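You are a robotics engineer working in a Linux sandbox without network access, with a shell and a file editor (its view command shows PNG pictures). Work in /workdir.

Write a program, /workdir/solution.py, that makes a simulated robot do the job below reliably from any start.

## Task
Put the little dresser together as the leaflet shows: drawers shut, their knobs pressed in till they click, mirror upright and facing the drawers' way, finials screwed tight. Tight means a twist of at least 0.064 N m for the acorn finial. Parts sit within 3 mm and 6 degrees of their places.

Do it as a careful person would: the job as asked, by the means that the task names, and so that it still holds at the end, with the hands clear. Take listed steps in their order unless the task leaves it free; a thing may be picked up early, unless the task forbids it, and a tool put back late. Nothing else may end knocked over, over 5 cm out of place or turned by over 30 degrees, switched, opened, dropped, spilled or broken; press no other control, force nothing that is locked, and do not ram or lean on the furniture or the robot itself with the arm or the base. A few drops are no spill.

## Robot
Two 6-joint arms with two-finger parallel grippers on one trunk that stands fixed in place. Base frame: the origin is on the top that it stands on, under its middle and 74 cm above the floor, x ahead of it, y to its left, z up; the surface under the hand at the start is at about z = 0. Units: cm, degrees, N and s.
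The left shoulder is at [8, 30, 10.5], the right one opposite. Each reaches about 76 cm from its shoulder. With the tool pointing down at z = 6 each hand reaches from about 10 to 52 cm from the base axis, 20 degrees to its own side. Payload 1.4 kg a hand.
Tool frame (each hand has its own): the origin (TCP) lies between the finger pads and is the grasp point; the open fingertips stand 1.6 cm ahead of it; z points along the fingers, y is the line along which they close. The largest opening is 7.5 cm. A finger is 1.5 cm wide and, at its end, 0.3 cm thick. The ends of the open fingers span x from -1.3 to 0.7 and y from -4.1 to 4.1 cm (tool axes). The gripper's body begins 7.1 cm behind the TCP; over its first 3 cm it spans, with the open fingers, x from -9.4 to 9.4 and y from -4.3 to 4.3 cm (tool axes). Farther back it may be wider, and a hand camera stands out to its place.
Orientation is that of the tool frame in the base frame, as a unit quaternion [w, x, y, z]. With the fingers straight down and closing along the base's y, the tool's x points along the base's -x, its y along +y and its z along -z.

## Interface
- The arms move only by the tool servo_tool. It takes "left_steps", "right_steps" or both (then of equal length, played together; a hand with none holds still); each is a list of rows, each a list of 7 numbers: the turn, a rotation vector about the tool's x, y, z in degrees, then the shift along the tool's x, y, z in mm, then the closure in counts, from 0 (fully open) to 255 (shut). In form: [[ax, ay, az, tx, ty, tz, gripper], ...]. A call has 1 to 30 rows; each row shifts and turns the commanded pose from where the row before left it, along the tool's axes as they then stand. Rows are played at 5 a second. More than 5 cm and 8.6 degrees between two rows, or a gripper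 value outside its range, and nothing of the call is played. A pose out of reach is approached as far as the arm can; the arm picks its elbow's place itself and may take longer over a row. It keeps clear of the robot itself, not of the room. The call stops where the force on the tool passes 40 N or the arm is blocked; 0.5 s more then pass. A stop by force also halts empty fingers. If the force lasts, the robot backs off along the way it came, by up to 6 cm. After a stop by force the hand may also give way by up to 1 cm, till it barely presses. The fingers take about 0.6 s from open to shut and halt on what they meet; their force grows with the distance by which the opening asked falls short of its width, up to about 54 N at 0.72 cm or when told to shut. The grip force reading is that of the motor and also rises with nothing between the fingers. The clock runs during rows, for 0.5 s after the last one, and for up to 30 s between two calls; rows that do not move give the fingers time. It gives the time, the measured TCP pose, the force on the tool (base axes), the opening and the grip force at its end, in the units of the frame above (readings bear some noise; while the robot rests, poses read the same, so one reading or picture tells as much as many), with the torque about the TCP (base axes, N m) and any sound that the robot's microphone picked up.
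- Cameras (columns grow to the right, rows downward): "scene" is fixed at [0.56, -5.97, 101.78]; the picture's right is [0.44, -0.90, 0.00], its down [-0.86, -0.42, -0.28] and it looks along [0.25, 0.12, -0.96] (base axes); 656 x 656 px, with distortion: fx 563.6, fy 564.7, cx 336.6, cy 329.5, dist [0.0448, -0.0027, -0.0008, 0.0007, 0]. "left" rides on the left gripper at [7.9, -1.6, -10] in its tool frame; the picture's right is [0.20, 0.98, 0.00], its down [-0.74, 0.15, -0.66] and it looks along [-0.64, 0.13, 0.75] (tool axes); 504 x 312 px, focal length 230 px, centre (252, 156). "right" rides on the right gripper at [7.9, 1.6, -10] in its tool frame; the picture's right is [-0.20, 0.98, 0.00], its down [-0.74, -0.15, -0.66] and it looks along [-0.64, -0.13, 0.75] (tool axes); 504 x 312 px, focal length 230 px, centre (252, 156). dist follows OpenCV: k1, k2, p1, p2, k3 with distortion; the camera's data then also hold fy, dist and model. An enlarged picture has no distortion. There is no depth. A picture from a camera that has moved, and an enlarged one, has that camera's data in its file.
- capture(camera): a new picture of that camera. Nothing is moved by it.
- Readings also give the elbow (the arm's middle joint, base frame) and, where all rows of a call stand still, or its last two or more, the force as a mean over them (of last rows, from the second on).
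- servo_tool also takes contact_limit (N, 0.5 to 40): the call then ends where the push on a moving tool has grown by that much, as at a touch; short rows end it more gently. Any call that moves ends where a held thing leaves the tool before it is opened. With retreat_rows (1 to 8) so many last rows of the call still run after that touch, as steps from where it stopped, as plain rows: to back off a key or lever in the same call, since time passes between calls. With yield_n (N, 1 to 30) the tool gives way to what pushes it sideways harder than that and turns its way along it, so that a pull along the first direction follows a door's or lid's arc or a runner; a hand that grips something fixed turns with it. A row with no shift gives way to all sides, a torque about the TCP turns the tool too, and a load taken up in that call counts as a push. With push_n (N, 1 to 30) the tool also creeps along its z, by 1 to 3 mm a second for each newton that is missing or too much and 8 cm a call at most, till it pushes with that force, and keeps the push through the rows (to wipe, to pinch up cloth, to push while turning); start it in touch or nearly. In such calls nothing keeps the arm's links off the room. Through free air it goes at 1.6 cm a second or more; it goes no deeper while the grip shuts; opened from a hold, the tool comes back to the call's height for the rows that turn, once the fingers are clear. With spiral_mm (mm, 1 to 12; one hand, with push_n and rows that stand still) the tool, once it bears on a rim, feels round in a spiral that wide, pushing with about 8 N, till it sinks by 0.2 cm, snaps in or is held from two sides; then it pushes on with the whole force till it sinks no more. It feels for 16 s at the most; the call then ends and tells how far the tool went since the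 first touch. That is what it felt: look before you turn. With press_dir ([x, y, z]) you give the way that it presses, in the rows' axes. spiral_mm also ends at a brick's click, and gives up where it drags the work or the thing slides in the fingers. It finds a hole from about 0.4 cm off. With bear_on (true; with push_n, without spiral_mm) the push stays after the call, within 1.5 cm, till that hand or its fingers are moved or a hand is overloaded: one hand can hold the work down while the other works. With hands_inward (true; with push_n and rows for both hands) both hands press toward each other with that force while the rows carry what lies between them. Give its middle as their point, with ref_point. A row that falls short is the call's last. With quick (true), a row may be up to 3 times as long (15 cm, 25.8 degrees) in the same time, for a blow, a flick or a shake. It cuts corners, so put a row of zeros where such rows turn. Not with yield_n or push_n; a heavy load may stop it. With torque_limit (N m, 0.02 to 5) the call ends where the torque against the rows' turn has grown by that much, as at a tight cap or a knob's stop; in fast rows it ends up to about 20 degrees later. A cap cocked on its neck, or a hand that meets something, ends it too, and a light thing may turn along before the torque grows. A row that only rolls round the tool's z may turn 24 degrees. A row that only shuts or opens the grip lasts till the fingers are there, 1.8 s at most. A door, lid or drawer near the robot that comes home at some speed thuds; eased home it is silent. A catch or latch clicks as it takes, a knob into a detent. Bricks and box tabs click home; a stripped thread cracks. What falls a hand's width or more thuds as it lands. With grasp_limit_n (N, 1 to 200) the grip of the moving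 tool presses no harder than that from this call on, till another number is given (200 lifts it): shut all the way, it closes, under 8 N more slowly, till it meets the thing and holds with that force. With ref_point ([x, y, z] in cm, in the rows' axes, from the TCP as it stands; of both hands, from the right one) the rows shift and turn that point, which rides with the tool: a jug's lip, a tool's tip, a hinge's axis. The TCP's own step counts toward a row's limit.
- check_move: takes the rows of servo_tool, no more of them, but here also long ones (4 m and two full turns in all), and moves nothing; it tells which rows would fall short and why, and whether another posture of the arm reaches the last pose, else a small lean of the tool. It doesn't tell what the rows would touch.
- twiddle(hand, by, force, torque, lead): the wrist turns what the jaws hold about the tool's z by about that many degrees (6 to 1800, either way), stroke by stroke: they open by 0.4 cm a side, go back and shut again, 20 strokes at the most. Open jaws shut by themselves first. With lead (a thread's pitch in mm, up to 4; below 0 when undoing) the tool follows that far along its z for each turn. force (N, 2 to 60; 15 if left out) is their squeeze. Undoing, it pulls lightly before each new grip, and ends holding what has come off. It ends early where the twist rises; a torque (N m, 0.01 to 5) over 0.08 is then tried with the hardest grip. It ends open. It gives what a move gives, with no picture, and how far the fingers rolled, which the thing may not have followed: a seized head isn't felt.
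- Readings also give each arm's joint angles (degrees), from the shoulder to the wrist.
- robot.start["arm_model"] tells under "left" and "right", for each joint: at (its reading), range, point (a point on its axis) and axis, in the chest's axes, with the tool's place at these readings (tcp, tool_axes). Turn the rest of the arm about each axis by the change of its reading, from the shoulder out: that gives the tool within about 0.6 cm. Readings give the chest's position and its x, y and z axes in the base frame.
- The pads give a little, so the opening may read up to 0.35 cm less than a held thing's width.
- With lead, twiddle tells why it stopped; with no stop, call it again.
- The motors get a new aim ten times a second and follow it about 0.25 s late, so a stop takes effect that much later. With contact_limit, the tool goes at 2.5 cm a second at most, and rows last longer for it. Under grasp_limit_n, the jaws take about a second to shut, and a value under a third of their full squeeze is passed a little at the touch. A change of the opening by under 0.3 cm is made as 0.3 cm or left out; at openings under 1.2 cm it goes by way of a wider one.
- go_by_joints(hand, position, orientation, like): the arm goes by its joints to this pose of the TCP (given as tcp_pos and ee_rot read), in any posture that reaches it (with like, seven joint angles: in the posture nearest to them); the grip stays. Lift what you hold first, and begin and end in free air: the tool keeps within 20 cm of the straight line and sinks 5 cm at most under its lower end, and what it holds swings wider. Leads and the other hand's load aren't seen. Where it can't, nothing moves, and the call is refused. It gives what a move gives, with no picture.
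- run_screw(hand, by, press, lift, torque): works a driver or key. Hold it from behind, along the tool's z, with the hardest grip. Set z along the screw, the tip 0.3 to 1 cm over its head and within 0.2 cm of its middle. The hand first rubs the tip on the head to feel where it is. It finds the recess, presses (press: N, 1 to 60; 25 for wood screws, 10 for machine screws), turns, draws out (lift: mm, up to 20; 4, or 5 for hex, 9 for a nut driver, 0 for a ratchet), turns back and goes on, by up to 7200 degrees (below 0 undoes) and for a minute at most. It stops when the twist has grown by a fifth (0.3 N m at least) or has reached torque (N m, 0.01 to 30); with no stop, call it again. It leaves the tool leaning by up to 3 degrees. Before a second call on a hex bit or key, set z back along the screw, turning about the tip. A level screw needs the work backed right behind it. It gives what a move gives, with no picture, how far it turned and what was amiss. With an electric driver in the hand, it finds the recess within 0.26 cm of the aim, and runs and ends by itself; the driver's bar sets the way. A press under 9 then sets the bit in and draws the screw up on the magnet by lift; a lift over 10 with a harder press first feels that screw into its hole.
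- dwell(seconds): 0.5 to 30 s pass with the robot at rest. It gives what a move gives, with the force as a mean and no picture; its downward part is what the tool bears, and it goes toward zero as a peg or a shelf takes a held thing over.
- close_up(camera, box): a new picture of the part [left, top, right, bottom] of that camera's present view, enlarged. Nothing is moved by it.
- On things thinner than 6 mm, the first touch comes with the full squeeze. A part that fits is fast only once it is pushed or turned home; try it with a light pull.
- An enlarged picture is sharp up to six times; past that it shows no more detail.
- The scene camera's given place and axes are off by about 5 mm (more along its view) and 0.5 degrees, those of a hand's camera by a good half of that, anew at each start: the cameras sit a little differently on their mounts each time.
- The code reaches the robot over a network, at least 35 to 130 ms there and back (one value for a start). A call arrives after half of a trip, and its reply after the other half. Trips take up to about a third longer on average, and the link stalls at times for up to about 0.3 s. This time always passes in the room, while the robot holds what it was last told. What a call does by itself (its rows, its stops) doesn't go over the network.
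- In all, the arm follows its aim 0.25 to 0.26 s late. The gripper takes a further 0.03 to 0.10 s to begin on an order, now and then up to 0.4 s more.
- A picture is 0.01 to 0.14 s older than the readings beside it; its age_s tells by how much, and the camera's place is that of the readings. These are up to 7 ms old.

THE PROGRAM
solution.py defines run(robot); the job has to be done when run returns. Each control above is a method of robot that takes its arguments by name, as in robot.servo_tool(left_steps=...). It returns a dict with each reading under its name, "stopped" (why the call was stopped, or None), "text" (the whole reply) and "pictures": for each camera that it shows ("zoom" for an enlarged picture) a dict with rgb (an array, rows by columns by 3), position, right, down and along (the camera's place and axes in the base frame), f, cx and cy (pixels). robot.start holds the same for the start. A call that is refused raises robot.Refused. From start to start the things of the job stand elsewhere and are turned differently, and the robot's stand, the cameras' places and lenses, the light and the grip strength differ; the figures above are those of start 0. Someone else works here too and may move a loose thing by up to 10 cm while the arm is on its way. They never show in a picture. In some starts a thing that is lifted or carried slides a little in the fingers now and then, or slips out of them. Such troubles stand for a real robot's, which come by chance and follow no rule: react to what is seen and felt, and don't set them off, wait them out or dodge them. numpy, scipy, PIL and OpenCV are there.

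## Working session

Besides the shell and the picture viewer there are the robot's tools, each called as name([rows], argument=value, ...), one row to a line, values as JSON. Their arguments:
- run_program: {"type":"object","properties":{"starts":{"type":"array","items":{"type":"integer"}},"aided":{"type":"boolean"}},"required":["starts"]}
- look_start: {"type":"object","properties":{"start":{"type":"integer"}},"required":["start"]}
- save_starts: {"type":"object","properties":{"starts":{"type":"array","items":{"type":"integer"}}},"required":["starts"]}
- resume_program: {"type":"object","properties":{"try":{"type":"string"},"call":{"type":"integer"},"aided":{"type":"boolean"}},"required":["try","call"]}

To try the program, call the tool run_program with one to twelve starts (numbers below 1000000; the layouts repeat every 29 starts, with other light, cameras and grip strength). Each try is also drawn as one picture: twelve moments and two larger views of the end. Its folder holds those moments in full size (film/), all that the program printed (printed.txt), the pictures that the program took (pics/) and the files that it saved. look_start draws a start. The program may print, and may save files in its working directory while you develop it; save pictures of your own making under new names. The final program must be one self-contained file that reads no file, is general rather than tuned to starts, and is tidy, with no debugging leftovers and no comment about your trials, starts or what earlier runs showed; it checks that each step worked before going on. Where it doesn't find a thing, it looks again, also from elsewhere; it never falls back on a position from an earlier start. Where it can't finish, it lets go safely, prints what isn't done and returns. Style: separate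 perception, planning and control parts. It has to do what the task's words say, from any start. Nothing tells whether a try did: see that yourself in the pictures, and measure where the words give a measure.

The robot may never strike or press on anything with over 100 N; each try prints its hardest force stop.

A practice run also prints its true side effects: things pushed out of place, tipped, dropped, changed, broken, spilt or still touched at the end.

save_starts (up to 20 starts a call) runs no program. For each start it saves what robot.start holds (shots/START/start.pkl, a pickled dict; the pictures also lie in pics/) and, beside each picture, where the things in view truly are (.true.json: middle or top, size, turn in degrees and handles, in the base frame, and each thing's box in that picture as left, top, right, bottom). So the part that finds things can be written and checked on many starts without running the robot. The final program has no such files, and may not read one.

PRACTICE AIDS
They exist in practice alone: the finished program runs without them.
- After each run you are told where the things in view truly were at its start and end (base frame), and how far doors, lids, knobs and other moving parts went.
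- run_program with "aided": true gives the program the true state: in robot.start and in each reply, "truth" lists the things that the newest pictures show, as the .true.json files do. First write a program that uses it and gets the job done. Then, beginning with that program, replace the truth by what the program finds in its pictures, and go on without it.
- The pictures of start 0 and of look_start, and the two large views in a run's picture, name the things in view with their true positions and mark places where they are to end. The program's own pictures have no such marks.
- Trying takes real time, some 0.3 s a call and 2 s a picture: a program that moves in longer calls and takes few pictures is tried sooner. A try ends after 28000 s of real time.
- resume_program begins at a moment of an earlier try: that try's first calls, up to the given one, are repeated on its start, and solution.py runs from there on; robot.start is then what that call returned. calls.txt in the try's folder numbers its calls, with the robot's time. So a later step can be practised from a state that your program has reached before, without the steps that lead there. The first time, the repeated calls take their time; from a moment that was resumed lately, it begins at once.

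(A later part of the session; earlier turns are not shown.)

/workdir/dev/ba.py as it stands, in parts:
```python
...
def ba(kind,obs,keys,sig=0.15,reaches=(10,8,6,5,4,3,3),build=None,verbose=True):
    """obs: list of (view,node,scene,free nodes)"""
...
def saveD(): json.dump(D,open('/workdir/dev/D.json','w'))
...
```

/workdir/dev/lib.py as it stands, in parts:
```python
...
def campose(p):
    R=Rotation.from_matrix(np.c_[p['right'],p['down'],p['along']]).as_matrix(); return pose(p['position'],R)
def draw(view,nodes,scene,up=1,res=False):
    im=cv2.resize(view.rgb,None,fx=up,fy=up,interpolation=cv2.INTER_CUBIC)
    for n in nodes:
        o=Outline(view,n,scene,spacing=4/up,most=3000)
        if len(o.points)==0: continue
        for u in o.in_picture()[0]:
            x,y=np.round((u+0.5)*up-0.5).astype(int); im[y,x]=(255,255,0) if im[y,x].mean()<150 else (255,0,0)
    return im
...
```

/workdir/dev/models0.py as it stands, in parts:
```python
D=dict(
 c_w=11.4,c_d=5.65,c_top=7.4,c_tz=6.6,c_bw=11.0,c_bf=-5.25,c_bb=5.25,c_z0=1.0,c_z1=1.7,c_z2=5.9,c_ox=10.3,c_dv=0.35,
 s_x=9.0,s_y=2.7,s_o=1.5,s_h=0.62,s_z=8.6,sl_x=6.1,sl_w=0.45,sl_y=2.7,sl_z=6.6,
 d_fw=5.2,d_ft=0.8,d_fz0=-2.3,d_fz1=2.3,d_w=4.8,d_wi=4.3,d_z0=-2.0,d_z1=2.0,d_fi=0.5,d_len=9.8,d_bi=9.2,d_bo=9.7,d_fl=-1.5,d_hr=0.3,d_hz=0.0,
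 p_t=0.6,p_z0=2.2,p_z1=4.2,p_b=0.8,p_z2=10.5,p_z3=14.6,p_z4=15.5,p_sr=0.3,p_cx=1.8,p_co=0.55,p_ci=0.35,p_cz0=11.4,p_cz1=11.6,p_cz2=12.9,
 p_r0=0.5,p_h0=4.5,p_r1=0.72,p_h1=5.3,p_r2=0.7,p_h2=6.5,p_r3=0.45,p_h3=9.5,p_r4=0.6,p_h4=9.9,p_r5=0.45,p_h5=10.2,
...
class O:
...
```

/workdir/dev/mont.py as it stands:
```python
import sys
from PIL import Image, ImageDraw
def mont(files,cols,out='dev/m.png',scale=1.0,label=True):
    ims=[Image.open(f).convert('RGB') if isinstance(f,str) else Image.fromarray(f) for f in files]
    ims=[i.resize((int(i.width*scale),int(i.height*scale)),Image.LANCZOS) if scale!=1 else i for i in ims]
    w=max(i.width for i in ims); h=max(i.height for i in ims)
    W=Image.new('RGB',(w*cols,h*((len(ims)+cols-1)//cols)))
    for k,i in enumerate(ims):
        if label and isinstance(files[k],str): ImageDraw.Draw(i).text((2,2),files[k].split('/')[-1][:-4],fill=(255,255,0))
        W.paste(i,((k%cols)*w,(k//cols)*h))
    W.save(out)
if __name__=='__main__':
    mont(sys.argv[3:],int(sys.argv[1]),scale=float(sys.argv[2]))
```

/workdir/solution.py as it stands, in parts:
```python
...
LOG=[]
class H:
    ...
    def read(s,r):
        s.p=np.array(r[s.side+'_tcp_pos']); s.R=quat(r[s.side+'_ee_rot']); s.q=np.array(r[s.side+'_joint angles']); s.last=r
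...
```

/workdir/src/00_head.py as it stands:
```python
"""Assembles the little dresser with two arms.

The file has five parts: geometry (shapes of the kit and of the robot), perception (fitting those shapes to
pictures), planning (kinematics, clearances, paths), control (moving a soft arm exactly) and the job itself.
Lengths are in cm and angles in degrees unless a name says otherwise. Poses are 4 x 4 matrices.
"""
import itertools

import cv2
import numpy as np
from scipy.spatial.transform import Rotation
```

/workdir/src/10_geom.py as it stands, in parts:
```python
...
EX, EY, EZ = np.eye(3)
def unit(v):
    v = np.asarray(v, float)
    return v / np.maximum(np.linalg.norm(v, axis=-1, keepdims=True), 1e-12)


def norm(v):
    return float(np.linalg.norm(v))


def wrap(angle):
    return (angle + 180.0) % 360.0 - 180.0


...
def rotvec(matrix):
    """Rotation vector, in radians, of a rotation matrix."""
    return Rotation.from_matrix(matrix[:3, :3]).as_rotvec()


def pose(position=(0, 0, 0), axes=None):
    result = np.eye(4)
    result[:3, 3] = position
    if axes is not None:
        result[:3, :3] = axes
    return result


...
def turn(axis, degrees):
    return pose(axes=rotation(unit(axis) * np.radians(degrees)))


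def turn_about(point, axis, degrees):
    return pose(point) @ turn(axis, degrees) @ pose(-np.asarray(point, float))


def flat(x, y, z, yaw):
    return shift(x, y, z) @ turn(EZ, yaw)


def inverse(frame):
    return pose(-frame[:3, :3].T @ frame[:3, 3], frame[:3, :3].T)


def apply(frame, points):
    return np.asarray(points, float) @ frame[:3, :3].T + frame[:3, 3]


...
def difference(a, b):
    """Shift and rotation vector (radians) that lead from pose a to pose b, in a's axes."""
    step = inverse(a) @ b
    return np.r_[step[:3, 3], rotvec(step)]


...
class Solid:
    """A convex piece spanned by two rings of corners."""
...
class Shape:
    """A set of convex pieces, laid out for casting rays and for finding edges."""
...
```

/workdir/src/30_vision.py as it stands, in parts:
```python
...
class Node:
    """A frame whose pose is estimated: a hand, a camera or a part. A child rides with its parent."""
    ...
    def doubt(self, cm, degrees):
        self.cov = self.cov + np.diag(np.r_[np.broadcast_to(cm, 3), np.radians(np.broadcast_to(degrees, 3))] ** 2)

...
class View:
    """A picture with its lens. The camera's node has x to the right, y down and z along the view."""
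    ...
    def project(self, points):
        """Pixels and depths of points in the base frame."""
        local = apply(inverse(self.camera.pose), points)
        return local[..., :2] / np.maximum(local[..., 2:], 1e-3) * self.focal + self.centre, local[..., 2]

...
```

View /workdir/dev/m.png

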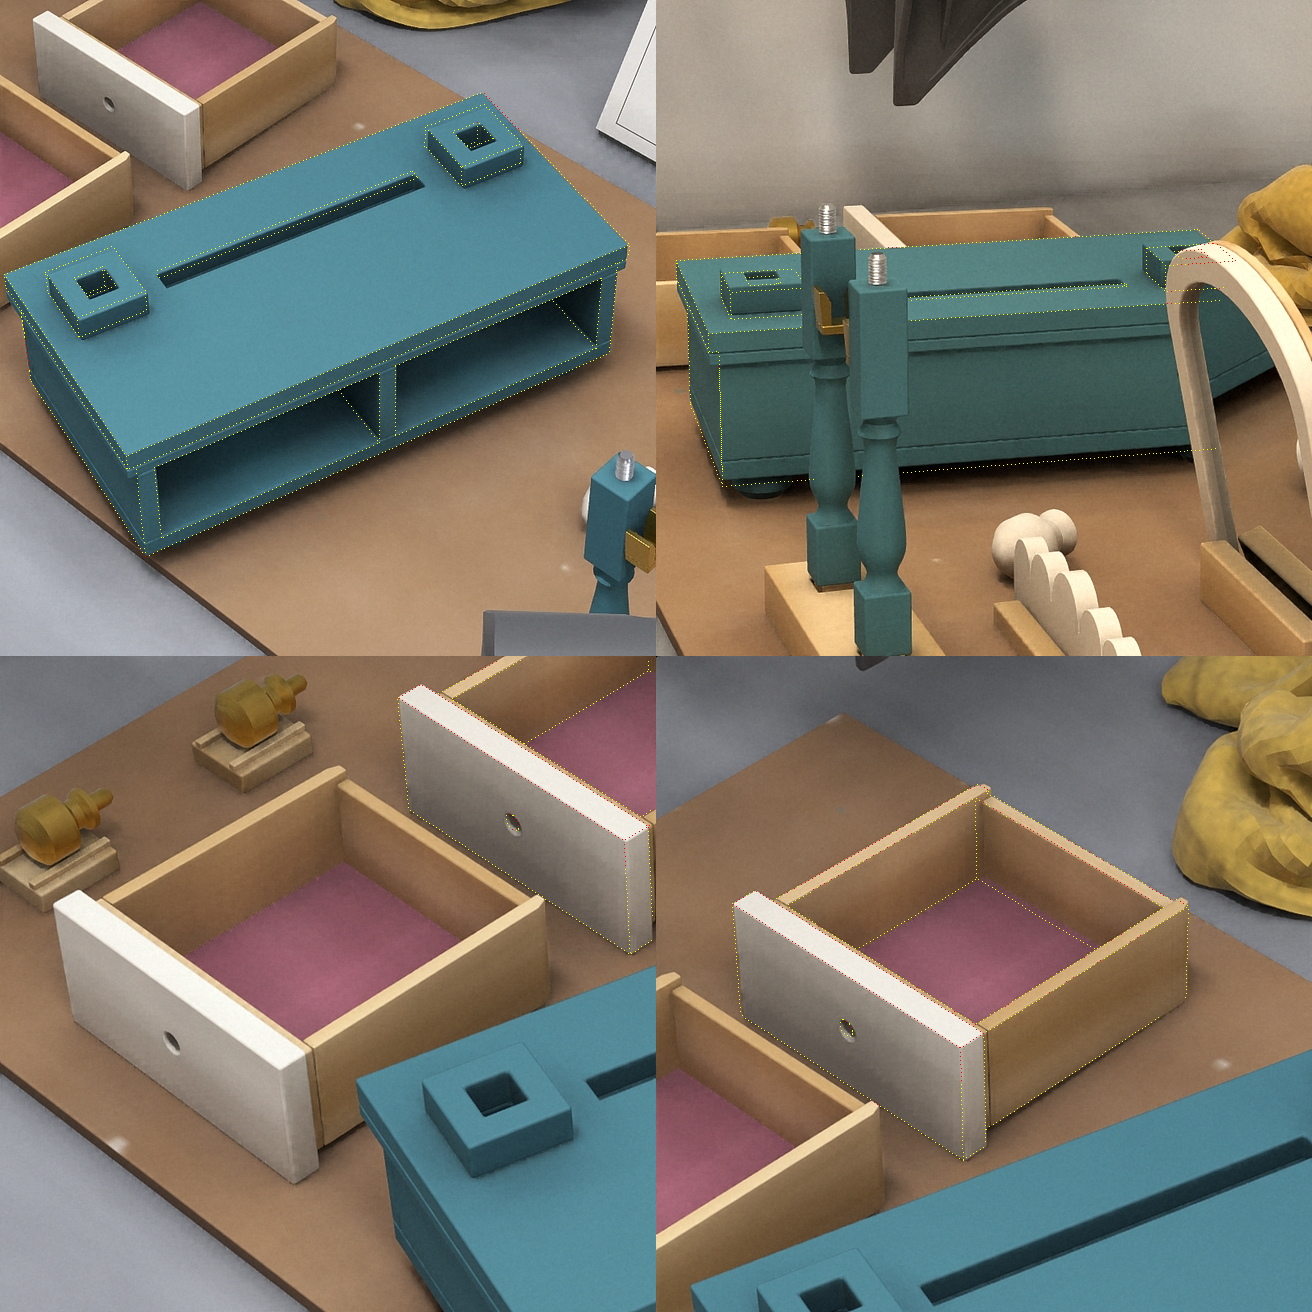

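```bash
cd /workdir; cat >> dev/models0.py <<'EOF'
D.update(g_yi=0.0,g_yb=0.25,g_z2=-4.0,g_x2=-7.0,g_t1=1.5,g_t2=1.9,g_tw=1.0,g_tw2=1.3,g_x3=-9.3,g_zc=-5.9,g_r=0.25,g_gap=0.0)
def fingers(d,gap=7.5):
    d=O(d); S=[]
    for s in (-1,1):
        def ring(z,x0,t,tw,dx=0):
            f=(d.g_z-z)/(d.g_z-d.g_zb); yi=gap/2+d.g_yi+(d.g_yb-d.g_yi)*f; x1=d.g_x1+(d.g_x1b-d.g_x1)*f-dx
            return [(x1,s*yi,z),(x1,s*(gap/2+t),z),(x0+dx,s*(gap/2+tw),z),(x0+dx,s*yi,z)]
        rs=[ring(d.g_z,d.g_x0,d.g_t,d.g_t,d.g_r*0.6),ring(d.g_z-0.3,d.g_x0-0.3,d.g_t+0.08,d.g_t+0.06),ring(d.g_wz,d.g_wx,d.g_t1,d.g_tw),ring(d.g_z2,d.g_x2,d.g_t2,d.g_tw2),ring(d.g_zb,d.g_x3,d.g_tb,d.g_tb)]
        S+=[Solid(rs[i],rs[i+1],DARK) for i in range(len(rs)-1)]
    return S
EOF
cat > dev/t3.py <<'EOF'
from ba import *
import ba as B
D.update(sl_y=2.37,sl_w=0.45)
L=pickle.load(open('runs/006_start19/log.pkl','rb'))
obs=[]
for l in L:
    gap={0:7.5,255:0.0,128:3.68}[l['g']]
    n=Node('f%d'%l['g'],pose(l['p'],l['R']),Shape(fingers(D,gap))); c=Node('c',campose(l['pic'])); v=View(l['pic'],c)
    if l['cam']=='scene': n.doubt(1.0,3)
    else: n.doubt(0.3,0.3)
    fit([(v,n)],[n],[n],reaches=(40,30,20,10,5) if l['cam']=='scene' else (8,5),commit=False)
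    print(l['name'],l['cam'],difference(pose(l['p'],l['R']),n.pose)*[1,1,1,57,57,57])
    obs.append(draw(v,[n],[n]))
mont([obs[i] for i in (1,3,4,7,2,6)],3,scale=0.85)
EOF
python3 dev/t3.py
```

```text
a scene [ 0.47 -3.42 -1.04  8.68  3.74  2.91]
b scene [ 0.35  1.75 -0.32  3.21 10.11  3.38]
b right [-0.34 -0.04  0.25  0.04  0.04  0.03]
c scene [-0.38  0.62 -0.41 -0.44 -0.63 -2.76]
d scene [-1.58  0.61  0.03  0.01 -2.77  2.29]
e scene [ 0.54 -0.65  0.36  7.75  0.34  2.71]
e right [-0.17 -0.15 -0.11  0.09  0.06  0.01]
f scene [ 0.06 -0.67  0.85  7.09 -2.96  2.84]
```

View /workdir/dev/m.png

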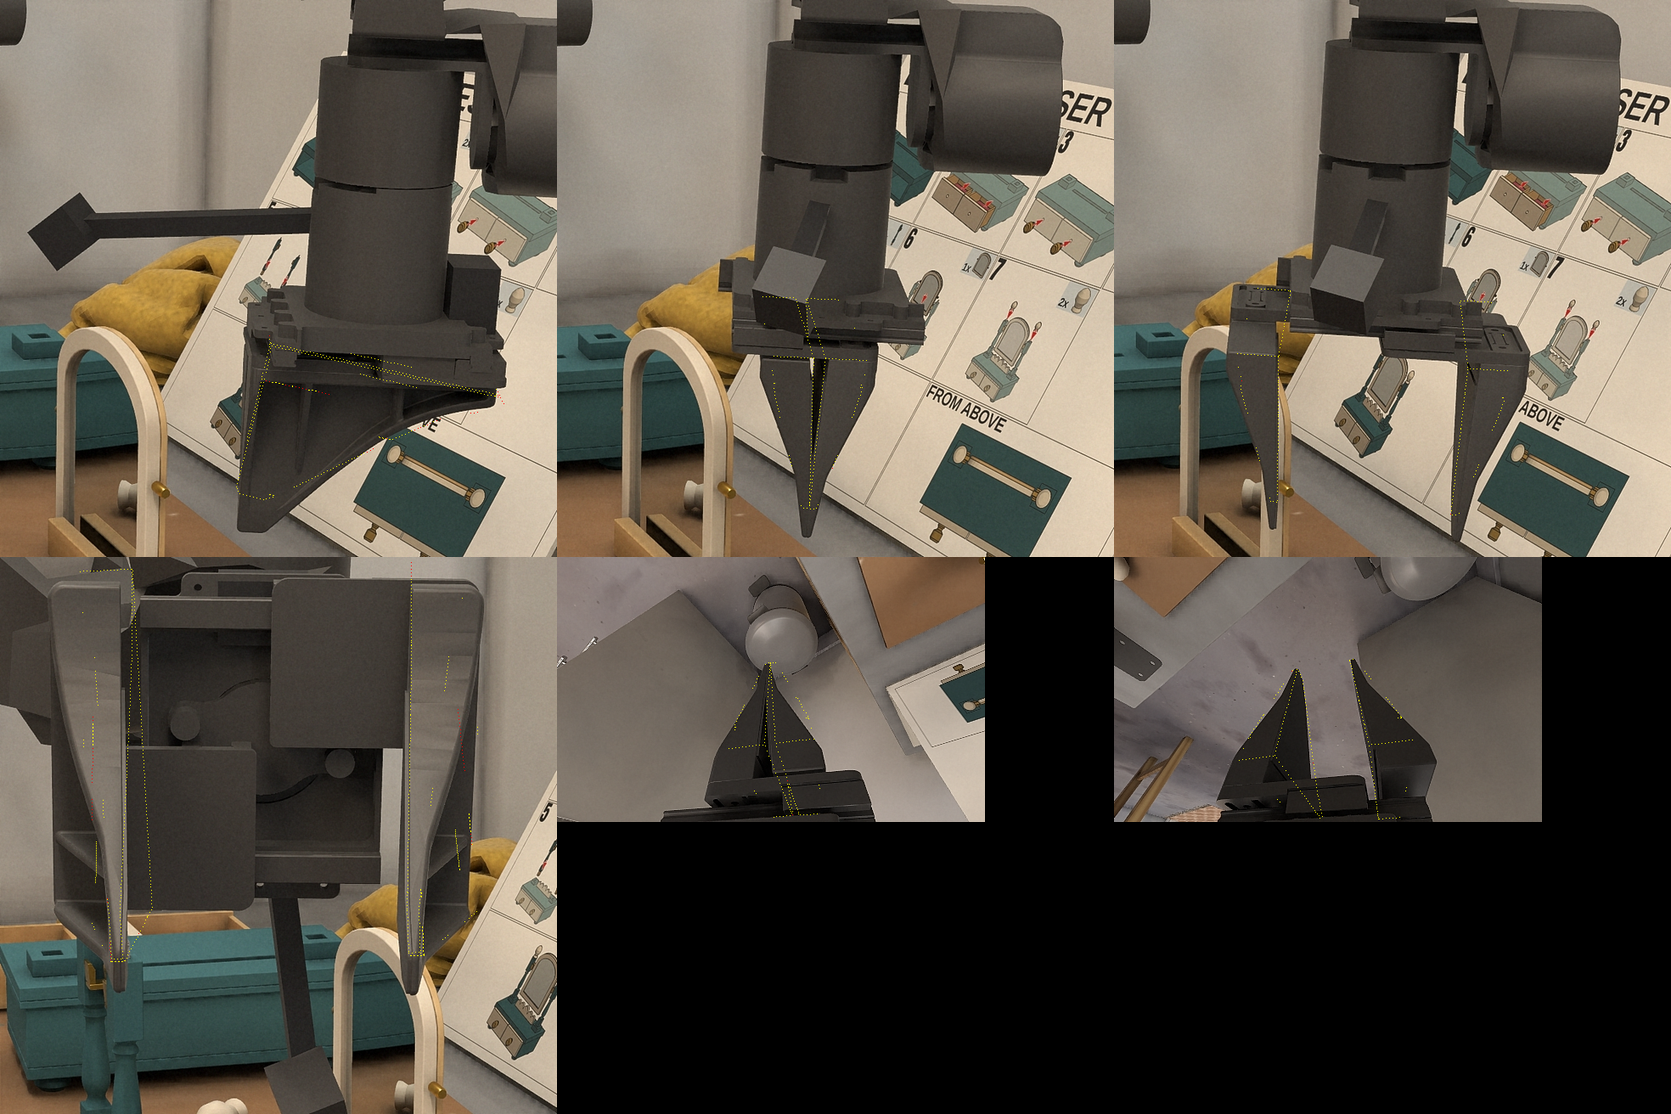

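```bash
cd /workdir; cat >> dev/models0.py <<'EOF'
D.update(g_a=0.27,g_b=0.04,g_c=0.04,g_zb=-5.0,g_t=0.3,g_x1b=0.7,g_rr=0.3,g_yi=0.0)
def fingers(d,gap=7.5):
    d=O(d); S=[]
    for s in (-1,1):
        for out in ([(d.g_x1-0.3,d.g_z),(d.g_x1,d.g_z-d.g_rr),(d.g_x1b,d.g_zb),(d.g_x2,d.g_zb),(d.g_x0,d.g_z)],):
            x,z=np.array(out).T
            S.append(Solid(np.c_[x,s*(gap/2+d.g_yi+d.g_c*(1.6-z)),z],np.c_[x,s*(gap/2+d.g_t+d.g_a*(1.6-z)+d.g_b*x),z],DARK))
    return S
EOF
cat > dev/t3.py <<'EOF'
from ba import *
D.update(sl_y=2.37,sl_w=0.45,g_zb=-5.0,g_x2=-7.5)
obs=[];nom=[]
for s in range(20):
    d=pickle.load(open(f'shots/{s}/start.pkl','rb'))
    for side in('left','right'):
        q=d[side+'_ee_rot']; T=pose(d[side+'_tcp_pos'],Rotation.from_quat(q[1:]+q[:1]).as_matrix())
        p=d['pictures'][side]; M=inverse(T)@campose(p)
        if s<2: print(side,M)
        n=Node('f',np.eye(4),Shape(fingers(D))); c=Node('c',M); c.doubt(0.2,0.3); v=View(p,c)
        v.size=np.array([504,225])
        fit([(v,n)],[n],[c],reaches=(12,8),commit=False); c0=c.local; c.local=M
        obs.append((v,n,[n],[c])); nom.append(M)
ba('fingers',obs,['g_a','g_b','g_c','g_t','g_x1b','g_rr','g_yi','g_x2'],reaches=(12,10,8,6,5,4,3,3),sig=0.1)
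E=np.array([np.r_[o[3][0].local[:3,3]-M[:3,3],57*rotvec(inverse(M)@o[3][0].local)] for o,M in zip(obs,nom)])
print(E[0::2].mean(0),E[0::2].std(0)); print(E[1::2].mean(0),E[1::2].std(0)); print(E[:8])
saveD()
mont([draw(o[0],[o[1]],o[2],up=2)[150:500] for o in obs[:2]],1)
EOF
python3 dev/t3.py
```

```text
left [[ 0.2  -0.74 -0.64  7.9 ]
 [ 0.98  0.15  0.13 -1.66]
 [-0.   -0.66  0.75 -9.92]
 [ 0.    0.    0.    1.  ]]
right [[-0.2  -0.74 -0.64  7.96]
 [ 0.98 -0.15 -0.13  1.6 ]
 [-0.   -0.66  0.76 -9.95]
 [ 0.    0.    0.    1.  ]]
left [[ 0.2  -0.74 -0.64  7.86]
 [ 0.98  0.15  0.13 -1.61]
 [ 0.   -0.66  0.75 -9.95]
 [ 0.    0.    0.    1.  ]]
right [[-0.2  -0.74 -0.64  7.68]
 [ 0.98 -0.15 -0.13  1.51]
 [-0.   -0.66  0.75 -9.79]
 [ 0.    0.    0.    1.  ]]
fingers g_a=0.431(0.005) g_b=-0.064(0.032) g_c=0.067(0.002) g_t=-0.135(0.031) g_x1b=0.509(0.030) g_rr=0.194(0.099) g_yi=0.017(0.010) g_x2=-7.130(0.064)
[0.61, 0.68, 0.59, 0.61, 0.58, 0.64, 0.64, 0.61, 0.55, 0.73, 0.57, 0.68, 0.61, 0.7, 0.6, 0.67, 0.6, 0.72, 0.61, 0.73, 0.63, 0.69, 0.52, 0.7, 0.61, 0.62, 0.63, 0.69, 0.58, 0.73, 0.59, 0.66, 0.64, 0.55, 0.64, 0.63, 0.63, 0.67, 0.59, 0.64]
[ 0.17 -0.04  0.15  0.13  0.09  0.08] [0.16 0.18 0.16 0.05 0.13 0.14]
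[0.25 0.1  0.1  0.2  0.   0.02] [0.21 0.17 0.29 0.06 0.1  0.1 ]
[[-0.14 -0.25  0.16  0.08 -0.15  0.17]
 [ 0.3   0.11  0.06  0.21  0.    0.21]
 [ 0.32  0.17 -0.13  0.04  0.34  0.06]
 [ 0.61  0.25 -0.57  0.1  -0.05  0.07]
 [ 0.01 -0.29  0.1   0.07 -0.03  0.26]
 [ 0.49  0.15 -0.04  0.25 -0.05  0.07]
 [ 0.23 -0.01 -0.12  0.1   0.15 -0.09]
 [ 0.04  0.18 -0.08  0.14  0.    0.06]]
```

View /workdir/dev/m.png

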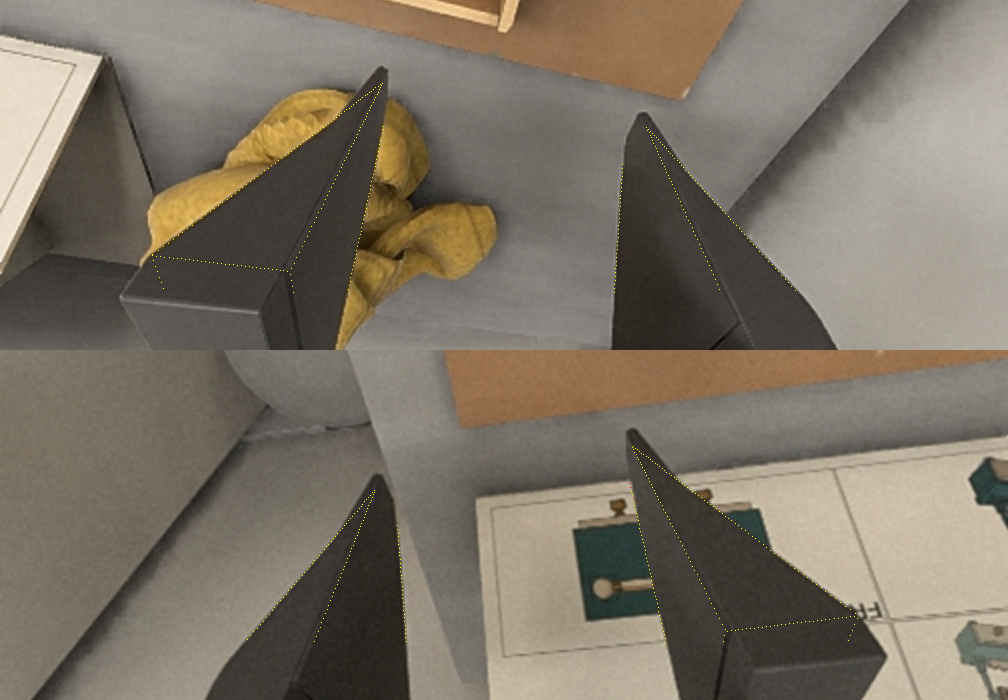

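```bash
cd /workdir; cat >> dev/models0.py <<'EOF'
D.update(g_zk=-0.3,g_tk=0.65,g_tb=2.3,g_yk=0.05,g_yb=0.35,g_sl=1.05)
def fingers(d,gap=7.5):
    d=O(d); S=[]
    for s in (-1,1):
        def ring(z,yi,t,r=0):
            x1=d.g_x1+(d.g_x1b-d.g_x1)*(1.6-z)/6.6-r; x0=d.g_x0-(1.6-z)*d.g_sl
            return [(x1,s*(gap/2+yi),z),(x1,s*(gap/2+t),z),(x0,s*(gap/2+t),z),(x0,s*(gap/2+yi),z)]
        rs=[ring(d.g_z,d.g_yi,d.g_t,0.1),ring(d.g_zk,d.g_yk,d.g_tk),ring(d.g_zb,d.g_yb,d.g_tb)]
        S+=[Solid(rs[i],rs[i+1],DARK) for i in range(len(rs)-1)]
    return S
EOF
sed -i "s/^D.update(sl_y.*/D.update(g_t=0.3,g_x1b=0.6,g_yi=0,g_zb=-5.4,g_tb=2.4)/; s/\['g_a'.*'g_x2'\]/['g_tk','g_tb','g_yk','g_yb','g_sl','g_t','g_x1b','g_yi','g_zk','g_z','g_zb']/; s/if s<2: print(side,M)//" dev/t3.py; cat >> dev/t3.py <<'EOF'
G=np.array([M[:3,3] for M in nom]); F=np.array([o[3][0].local[:3,3] for o in obs])
for k in (0,1): print('given',G[k::2].mean(0),G[k::2].std(0),'fit',F[k::2].mean(0),F[k::2].std(0), 'given rot sd',np.array([57*rotvec(inverse(nom[k])@M) for M in nom[k::2]]).std(0))
print(np.array([o[0].project(np.array([0.6,3.8,1.6]))[0] for o in obs[0::2]]).T)
EOF
python3 dev/t3.py
```

```text
fingers g_tk=0.676(0.016) g_tb=2.685(0.030) g_yk=0.058(0.012) g_yb=0.377(0.019) g_sl=0.814(0.015) g_t=0.305(0.015) g_x1b=0.643(0.031) g_yi=0.020(0.009) g_zk=-0.821(0.034) g_z=1.767(0.028) g_zb=-5.614(0.032)
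[0.71, 0.8, 0.68, 0.64, 0.69, 0.78, 0.71, 0.7, 0.71, 0.8, 0.75, 0.84, 0.73, 0.78, 0.78, 0.78, 0.79, 0.82, 0.77, 0.81, 0.77, 0.85, 0.62, 0.81, 0.71, 0.72, 0.71, 0.79, 0.74, 0.84, 0.76, 0.83, 0.74, 0.78, 0.77, 0.8, 0.76, 0.77, 0.72, 0.74]
[ 0.08 -0.01  0.12  0.07  0.06  0.04] [0.17 0.19 0.19 0.07 0.14 0.14]
[0.15 0.05 0.13 0.11 0.07 0.06] [0.21 0.16 0.31 0.08 0.1  0.11]
[[-0.23 -0.2   0.14  0.06 -0.22  0.11]
 [ 0.2   0.06  0.08  0.09  0.09  0.26]
 [ 0.22  0.21 -0.12  0.03  0.31  0.08]
 [ 0.45  0.18 -0.39  0.14  0.06  0.06]
 [-0.09 -0.23  0.11  0.02 -0.05  0.29]
 [ 0.39  0.1  -0.06  0.2   0.01  0.06]
 [ 0.13  0.04 -0.12  0.04  0.11 -0.13]
 [-0.07  0.14 -0.08  0.23  0.03  0.13]]
given [ 7.86 -1.63 -9.92] [0.03 0.02 0.04] fit [ 7.94 -1.64 -9.8 ] [0.15 0.19 0.18] given rot sd [0.05 0.09 0.06]
given [ 7.85  1.61 -9.93] [0.08 0.07 0.04] fit [ 8.    1.66 -9.8 ] [0.2  0.16 0.3 ] given rot sd [0.06 0.06 0.05]
[[320.12 307.95 318.95 311.98 317.48 311.82 314.23 315.69 318.22 317.57 311.99 317.42 315.4  310.25 311.05 314.18 313.32 312.47 311.33 307.86]
 [132.44 133.68 133.89 134.31 138.39 141.24 136.91 137.36 138.42 136.39 136.17 135.86 133.45 133.04 135.   137.16 133.7  133.92 136.15 136.81]]
```

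View /workdir/dev/m.png

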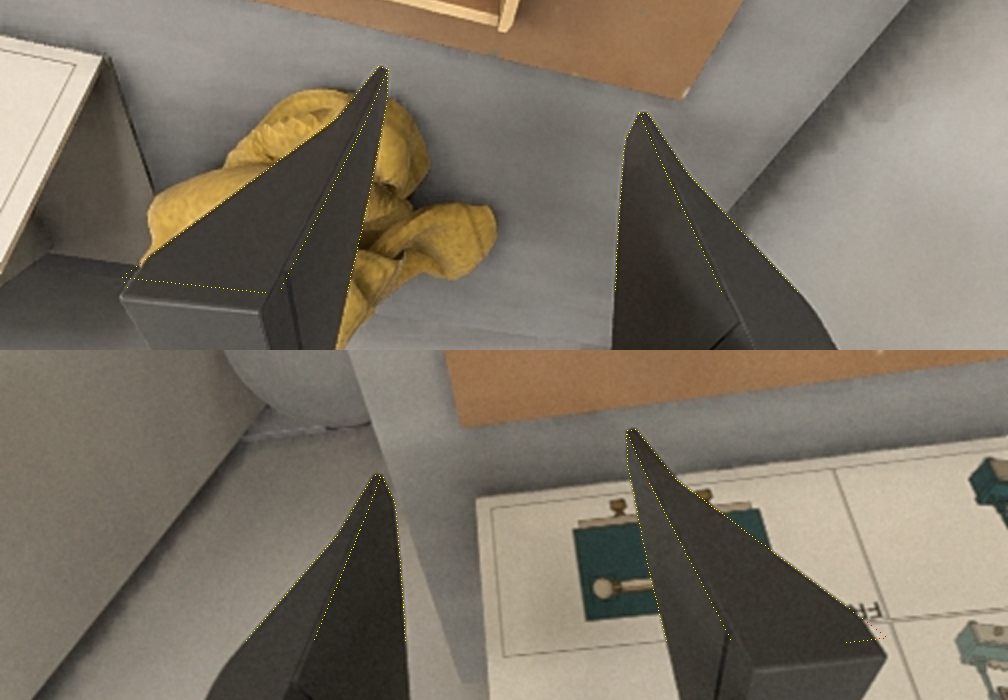

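```bash
cd /workdir
cat > src/40_plan.py <<'EOF'

# ======================================================================================================
# Planning: kinematics, clearances and paths
# ======================================================================================================

DOWN = pose(axes=np.diag([-1.0, 1.0, -1.0]))
JOINTS = [0, 1, 3, 4, 5, 6]
SQUARE = np.array([0.0, 0.0, 90.0, 90.0, 90.0, 0.0])
JOINT_AXES = np.array([EZ, EY, EY, EY, EX, EZ])
OPEN = 7.5


def tool_at(position, heading, tilt=0.0):
    """Tool pose with the fingers down, then raised by tilt toward heading. The camera is on the other side."""
    return pose(position) @ turn(EZ, heading) @ turn(EY, -tilt) @ DOWN


class Kinematics:
    """One arm. Joint angles are counted from the square posture, about the axes JOINT_AXES."""

    def __init__(self, model, chest):
        at, points, axes = (np.array(model[key], float)[JOINTS] for key in ('at', 'point', 'axis'))
        motion, self.points, self.signs = np.eye(4), np.zeros((6, 3)), np.zeros(6)
        for i in range(6):
            self.points[i] = apply(motion, points[i]) + chest
            self.signs[i] = np.sign(motion[:3, :3] @ axes[i] @ JOINT_AXES[i])
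            motion = motion @ turn_about(points[i], axes[i], SQUARE[i] - at[i])
        self.points[:, 1] = self.points[0, 1]
        self.points[4, 0] = self.points[5, 0] = self.points[3, 0]
        self.tool = pose(apply(motion, model['tcp']) + chest) @ DOWN
        self.tool[1, 3] = self.points[0, 1]
        self.limits = np.sort((np.array(model['range'], float)[JOINTS] - SQUARE[:, None]) * self.signs[:, None], 1)

    def from_readings(self, angles):
        return (np.array(angles, float)[JOINTS] - SQUARE) * self.signs

    def links(self, joints):
        """For postures (n by 6), the motion of each link from the square posture (n by 6 by 4 by 4)."""
        joints = np.radians(np.atleast_2d(joints))
        steps = np.tile(np.eye(4), (len(joints), 6, 1, 1))
        for i, axis in enumerate(JOINT_AXES.argmax(1)):
            a, b = (axis + 1) % 3, (axis + 2) % 3
            steps[:, i, a, a] = steps[:, i, b, b] = np.cos(joints[:, i])
            steps[:, i, b, a], steps[:, i, a, b] = np.sin(joints[:, i]), -np.sin(joints[:, i])
            steps[:, i, :3, 3] = self.points[i] - steps[:, i, :3, :3] @ self.points[i]
            if i:
                steps[:, i] = steps[:, i - 1] @ steps[:, i]
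        return steps

    def forward(self, joints):
        tools = self.links(joints)[:, 5] @ self.tool
        return tools if np.ndim(joints) > 1 else tools[0]

    def jacobian(self, joints):
        """Shift (cm) and turn (radians) of the tool, in base axes, for each degree of each joint."""
        links = self.links(joints)[0]
        axes = np.einsum('iab,ib->ia', links[:, :3, :3], JOINT_AXES)
        points = np.einsum('iab,ib->ia', links[:, :3, :3], self.points) + links[:, :3, 3]
        return np.radians(np.c_[np.cross(axes, (links[5] @ self.tool)[:3, 3] - points), axes].T)

    def solve(self, tools):
        """The posture for each tool pose, whatever the joint limits; NaN where it is too far."""
        base, shoulder, elbow, pitch, wrist = self.points[:5]
        motion = np.asarray(tools) @ inverse(self.tool)
        centre = motion[..., :3, :3] @ wrist + motion[..., :3, 3] - base
        azimuth = np.arctan2(centre[..., 1], centre[..., 0])
        cos, sin = np.cos(azimuth)[..., None], np.sin(azimuth)[..., None]
        row_x = cos * motion[..., 0, :3] + sin * motion[..., 1, :3]
        row_y = cos * motion[..., 1, :3] - sin * motion[..., 0, :3]
        slope = np.arctan2(row_x[..., 2], motion[..., 2, 2])
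        drop = pitch[2] - wrist[2]
        out = np.hypot(centre[..., 0], centre[..., 1]) + drop * np.sin(slope) - (shoulder - base)[0]
        up = centre[..., 2] + drop * np.cos(slope) - (shoulder - base)[2]
        upper, fore = norm(elbow - shoulder), norm(pitch - elbow)
        bend = (out ** 2 + up ** 2 - upper ** 2 - fore ** 2) / (2 * upper * fore)
        bend = np.arccos(np.where(np.abs(bend) < 1, bend, np.nan))
        lean = np.arctan2(out, up) - np.arctan2(fore * np.sin(bend), upper + fore * np.cos(bend))
        bend = bend - np.arctan2((pitch - elbow)[0], (pitch - elbow)[2])
        return wrap(np.degrees(np.stack([azimuth, lean, bend, slope - lean - bend, -np.arcsin(np.clip(row_y[..., 2], -1, 1)),
                                         np.arctan2(row_y[..., 0], row_y[..., 1])], -1)))

    def slack(self, joints):
        """Degrees left to the nearest joint limit; below zero if the posture is impossible."""
        room = np.minimum(joints - self.limits[:, 0], self.limits[:, 1] - joints).min(-1)
        return np.where(np.isnan(room), -99.0, room)


def beads(start, end, count, radius):
    return np.c_[np.linspace(start, end, count), np.full(count, radius)]


def finger_beads(gap):
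    """Spheres that fill both fingers, in the tool's frame."""
    rows = []
    for z, back, count, thick in ((1.45, -0.7, 4, 0.32), (0.9, -1.25, 4, 0.42), (0.3, -1.85, 5, 0.52), (-0.4, -2.5, 5, 0.64),
                                  (-1.2, -3.2, 5, 0.85), (-2.1, -4.1, 5, 1.2), (-3.2, -5.3, 5, 1.7), (-4.7, -8.2, 6, 2.3)):
        for side in (-1, 1):
            y = side * (gap + thick) / 2
            rows.append(beads((0.65 - thick / 2, y, z), (back + thick / 3, y, z), count, thick / 2))
    return np.vstack(rows)


def gripper_beads(gap, camera_y):
    """Spheres that fill the gripper's body and its camera, in the tool's frame."""
    width = max(3.1, gap / 2 + 1.4)
    return np.vstack([beads((-0.5, y, -6.6), (-8.3, y, -6.6), 5, 1.45) for y in np.linspace(-width, width, 5)]
                     + [beads((-4.4, 0, -10), (-4.4, 0, -13), 2, 3.6), beads((-8.4, 0, -9.5), (-8.4, 0, -9.5), 1, 2.2),
                        beads((0, 0.3 * camera_y, -11.5), (6.5, camera_y, -11.2), 5, 1.1),
                        beads((8.7, 1.1 * camera_y, -10.9), (8.7, 1.1 * camera_y, -10.9), 1, 2.1)])


def moved_beads(frames, spheres):
    """Spheres (m by 4) carried by frames (n by 4 by 4), as n by m by 4."""
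    centres = np.einsum('nab,mb->nma', frames[:, :3, :3], spheres[:, :3]) + frames[:, None, :3, 3]
    return np.concatenate([centres, np.broadcast_to(spheres[None, :, 3:], centres.shape[:2] + (1,))], 2)


def bead_gaps(a, b):
    """Least gap between two sets of spheres, for each of n postures."""
    apart = np.linalg.norm(a[..., :, None, :3] - b[..., None, :, :3], axis=-1)
    return (apart - a[..., :, None, 3] - b[..., None, :, 3]).min((-1, -2))


def box_gaps(spheres, obstacles, horizon=4.0):
    """Least gap between spheres (n by m by 4) and the obstacles, each a pose with boxes (k by low, high by 3)."""
    listed = spheres.reshape(-1, 4)
    gaps = np.full(len(listed), horizon)
    for frame, boxes in obstacles:
        local = (listed[:, :3] - frame[:3, 3]) @ frame[:3, :3]
        reach = listed[:, 3:] + horizon
        near = np.flatnonzero(np.all((local > boxes[:, 0].min(0) - reach) & (local < boxes[:, 1].max(0) + reach), 1))
        if len(near):
            beyond = np.maximum(boxes[:, 0] - local[near, None], local[near, None] - boxes[:, 1])
            apart = np.linalg.norm(np.maximum(beyond, 0), axis=2) + np.minimum(beyond.max(2), 0)
            gaps[near] = np.minimum(gaps[near], apart.min(1) - listed[near, 3])
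    return gaps.reshape(spheres.shape[:2]).min(1)


class Body:
    """The room that one arm takes up."""

    def __init__(self, kinematics, camera_y):
        self.kinematics, self.camera_y = kinematics, camera_y
        base, shoulder, elbow, pitch, wrist = kinematics.points[:5]
        self.parts = [(0, np.vstack([beads(base - 3 * EZ, base, 2, 4.3), beads(shoulder, shoulder, 1, 4.8)])),
                      (1, beads(shoulder + 5 * EZ, elbow - 4 * EZ, 6, 3.7)),
                      (2, np.vstack([beads(elbow, elbow + (3, 0, 5), 2, 5.2), beads(elbow + (8, 0, 6), pitch, 6, 3.8)])),
                      (3, np.vstack([beads(wrist + 4.5 * EX, wrist + 7.3 * EX, 2, 3.8), beads(wrist, pitch + (4, 0, -2), 2, 3.8)]))]

    def spheres(self, joints, gap):
        """Spheres of the arm, of the gripper's body and of the fingers, and the tool's poses."""
        links = self.kinematics.links(joints)
        tools = links[:, 5] @ self.kinematics.tool
        arm = np.concatenate([moved_beads(links[:, link], spheres) for link, spheres in self.parts], 1)
        return arm, moved_beads(tools, gripper_beads(gap, self.camera_y)), moved_beads(tools, finger_beads(gap)), tools


class Room:
    """What one arm has to keep clear of, for a given opening and load."""

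    def __init__(self, body, obstacles, others, gap, load=None, touchable=()):
        self.body, self.obstacles, self.others, self.gap, self.load = body, obstacles, others, gap, load
        self.touchable = list(touchable)

    def clearance(self, joints):
        """Least gap for each posture. The arm and the gripper's body are asked for more than fingers and load."""
        joints = np.atleast_2d(joints)
        slack = self.body.kinematics.slack(joints)
        result = np.minimum(slack, -1.0)
        valid = slack >= 0
        if valid.any():
            arm, gripper, fingers, tools = self.body.spheres(joints[valid], self.gap)
            if self.load is not None:
                fingers = np.concatenate([fingers, moved_beads(tools, self.load)], 1)
            hand, bulk = np.concatenate([gripper, fingers[:, ::3]], 1), np.concatenate([arm[:, 3:], gripper], 1)
            result[valid] = np.min([box_gaps(bulk, self.obstacles + self.touchable) - 0.3, box_gaps(fingers, self.obstacles),
                                    bead_gaps(hand, arm[:, :9]) + 0.3,
                                    bead_gaps(np.concatenate([arm, hand], 1), self.others) - 0.3], 0)
        return result

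    def between(self, a, b, step=1.2):
        """Postures on the straight way through joint space, about a step (cm) apart."""
        count = int(np.abs(b - a) @ [0.8, 0.8, 0.6, 0.5, 0.35, 0.2] / step / 1.4) + 2
        return np.linspace(a, b, count)

    def passable(self, a, b, margin):
        postures = self.between(a, b)
        return all(len(part) == 0 or self.clearance(part).min() >= margin for part in (postures[3::6], postures))

    def path(self, start, goal, margin=1.2):
        """Postures that lead from start to goal by straight moves with a margin all round, or None."""
        ways_out = [self._way_out(end, margin) for end in (start, goal)]
        if ways_out[0] is None or ways_out[1] is None:
            return None
        middle = self._search(ways_out[0][-1], ways_out[1][-1], margin)
        return None if middle is None else ways_out[0][:-1] + middle + ways_out[1][-2::-1]

    def _way_out(self, joints, margin):
        """A short straight move from a tight place to one with the margin."""
        here = self.clearance(joints)[0]
        if here >= margin:
            return [joints]
        kinematics = self.body.kinematics
        tool = kinematics.forward(joints)
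        directions = [EZ, -tool[:3, 2]] + [unit(EZ * up + flat(0, 0, 0, a)[:3, 0]) for up in (1, 0) for a in range(0, 360, 45)]
        best = None
        for direction in directions:
            line = kinematics.solve([pose(direction * d) @ tool for d in np.arange(0.5, 9, 0.5)])
            line = np.clip(line, kinematics.limits[:, 0] + 0.5, kinematics.limits[:, 1] - 0.5)
            gaps = self.clearance(line)
            if (gaps >= margin).any():
                end = int(np.argmax(gaps >= margin))
                cost = np.sum(margin - gaps[:end]) + 20 * max(0, min(here, 0.5) - gaps[:end + 1].min())
                if best is None or cost < best[0]:
                    best = cost, [joints] + list(line[1:end:2]) + [line[end]]
        return None if best is None else best[1]

    def _search(self, start, goal, margin):
        if self.passable(start, goal, margin):
            return [start, goal]
        for share in (0.3, 0.6, 1.0):
            raised = [end + share * np.array([0, -14, -12, -10, 0, 0]) for end in (start, goal)]
            way = [start] + raised + [goal]
            if all(self.passable(a, b, margin) for a, b in zip(way, way[1:])):
                return self._shortened(way, margin)
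        random = np.random.default_rng(0)
        low = np.minimum(start, goal) - [25, 30, 30, 35, 25, 30]
        high = np.maximum(start, goal) + [25, 15, 15, 10, 25, 30]
        trees = [[[start]], [[goal]]]
        for count in range(300):
            grown, other = trees[count % 2], trees[1 - count % 2]
            aim = random.uniform(low, high)
            branch = min(grown, key=lambda way: norm(way[-1] - aim))
            postures = self.between(branch[-1], aim)[1:]
            blocked = np.flatnonzero(self.clearance(postures) < margin + 0.1)
            reached = blocked[0] - 2 if len(blocked) else len(postures) - 1
            if reached < 0:
                continue
            grown.append(branch + [postures[reached]])
            partner = min(other, key=lambda way: norm(way[-1] - postures[reached]))
            if self.passable(postures[reached], partner[-1], margin):
                way = grown[-1] + partner[::-1]
                return self._shortened(way[::-1] if count % 2 else way, margin)
        return None

    def _shortened(self, way, margin):
        result, index = [way[0]], 0
        while index < len(way) - 1:
            index = next(k for k in range(len(way) - 1, index, -1) if k == index + 1 or self.passable(way[index], way[k], margin))
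            result.append(way[index])
        return result

EOF
cat > dev/build.py <<'EOF'
import sys,glob,json
# usage: build.py [files...]  (default: all of src)
fs=sys.argv[1:] or sorted(glob.glob('/workdir/src/*.py'))
t=''
for f in fs:
    t+= ('D.update(%s)\n'%open(f).read()) if f.endswith('.json') else open(f).read()
open('/workdir/solution.py','w').write(t.rstrip('\n')+'\n'); compile(t,'solution.py','exec')
EOF
cat > dev/e1.py <<'EOF'
import pickle
def run(robot):
    side='left'; k=Kinematics(robot.start['arm_model'][side],np.array(robot.start['chest position']))
    def quat(q): return Rotation.from_quat(q[1:]+q[:1]).as_matrix()
    S=dict(c=pose(robot.start[side+'_tcp_pos'],quat(robot.start[side+'_ee_rot']))); LOG=[]
    def go(q,snap=True,hold=1,tag=''):
        q0=k.solve(S['c']); n=int(np.abs(q-q0).max()/3.5)+1; rows=[]
        for T in k.forward(np.linspace(q0,q,n+1)[1:]):
            d=difference(S['c'],T); rows.append([*np.degrees(d[3:]),*d[:3]*10,0]); S['c']=T
        rows+=[[0]*7]*hold
        for i in range(0,len(rows),30): r=robot.servo_tool(left_steps=[[float(x) for x in a] for a in rows[i:i+30]])
        e=dict(cmd=q,r={a:b for a,b in r.items() if a!='pictures'},tag=tag)
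        if snap: e['pic']=robot.capture(camera=side)['pictures'][side]
        LOG.append(e)
    go(k.solve(tool_at((36,24,16),-10,8)),False)
    q0=k.solve(tool_at((25,6,14),-35,8)); go(q0)
    for j in range(6):
        for a in [1,2,3,2.5,2,1.5,1,0.5,0,-1,-0.5,0,0.5,1,1.5,2,0]:
            q=q0.copy(); q[j]+=a*(1 if j<3 else 1.5); go(q,tag=j)
    rng=np.random.default_rng(0)
    for i in range(24):
        T=tool_at((26+rng.uniform(-5,5),5+rng.uniform(-5,8),rng.uniform(15,18)),rng.uniform(-110,20),rng.uniform(0,15))@turn(EX,rng.uniform(-15,15))
        q=k.solve(T)
        if k.slack(q)>2: go(q,tag='r')
    pickle.dump((LOG,robot.start),open('log.pkl','wb'))
EOF
python3 dev/build.py src/00_head.py src/10_geom.py src/40_plan.py dev/e1.py; python3 - <<'EOF'
import pickle,time
exec(open('solution.py').read())
np.set_printoptions(precision=2,suppress=True,linewidth=200)
for s in (0,3,5):
  d=pickle.load(open(f'shots/{s}/start.pkl','rb'))
  for side in('left','right'):
    k=Kinematics(d['arm_model'][side],np.array(d['chest position']))
    q=k.from_readings(d[side+'_joint angles']); T=k.forward(q); print(T[:3,3]-d[side+'_tcp_pos'],k.solve(T)-q,k.points[:5,[0,2]].ravel(),k.tool[:3,3])
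print(k.limits,k.signs)
EOF
```

```text
[-0.03 -0.01 -0.01] [ 0.  0. -0.  0.  0.  0.] [ 5.99  6.4   7.99 10.49  7.99 36.89 32.49 42.9  32.49 35.49] [28.09 30.   18.86]
[-0.02 -0.01 -0.01] [ 0. -0.  0.  0.  0. -0.] [ 5.99  6.4   7.99 10.49  7.99 36.9  32.48 42.89 32.48 35.5 ] [ 28.09 -30.    18.86]
[ 0.01 -0.04 -0.01] [ 0. -0.  0.  0.  0.  0.] [ 6.    6.39  8.   10.48  8.   36.88 32.5  42.88 32.5  35.48] [28.09 30.   18.85]
[ 0.   -0.03 -0.02] [ 0.    0.01 -0.01  0.    0.    0.  ] [ 6.    6.39  8.   10.48  8.01 36.88 32.5  42.88 32.5  35.48] [ 28.1  -30.    18.85]
[0.01 0.   0.02] [ 0.  0. -0.  0.  0.  0.] [ 5.98  6.41  7.98 10.5   7.98 36.91 32.48 42.9  32.48 35.51] [28.08 30.   18.87]
[-0.05 -0.02 -0.  ] [-0.    0.01 -0.01  0.   -0.   -0.  ] [ 5.98  6.41  7.98 10.5   7.98 36.9  32.48 42.9  32.48 35.5 ] [ 28.08 -30.    18.88]
[[-148.  173.]
 [ -88.  118.]
 [ -88.   85.]
 [-178.   -2.]
 [ -88.   88.]
 [-118.  118.]] [ 1.  1.  1.  1. -1. -1.]
```

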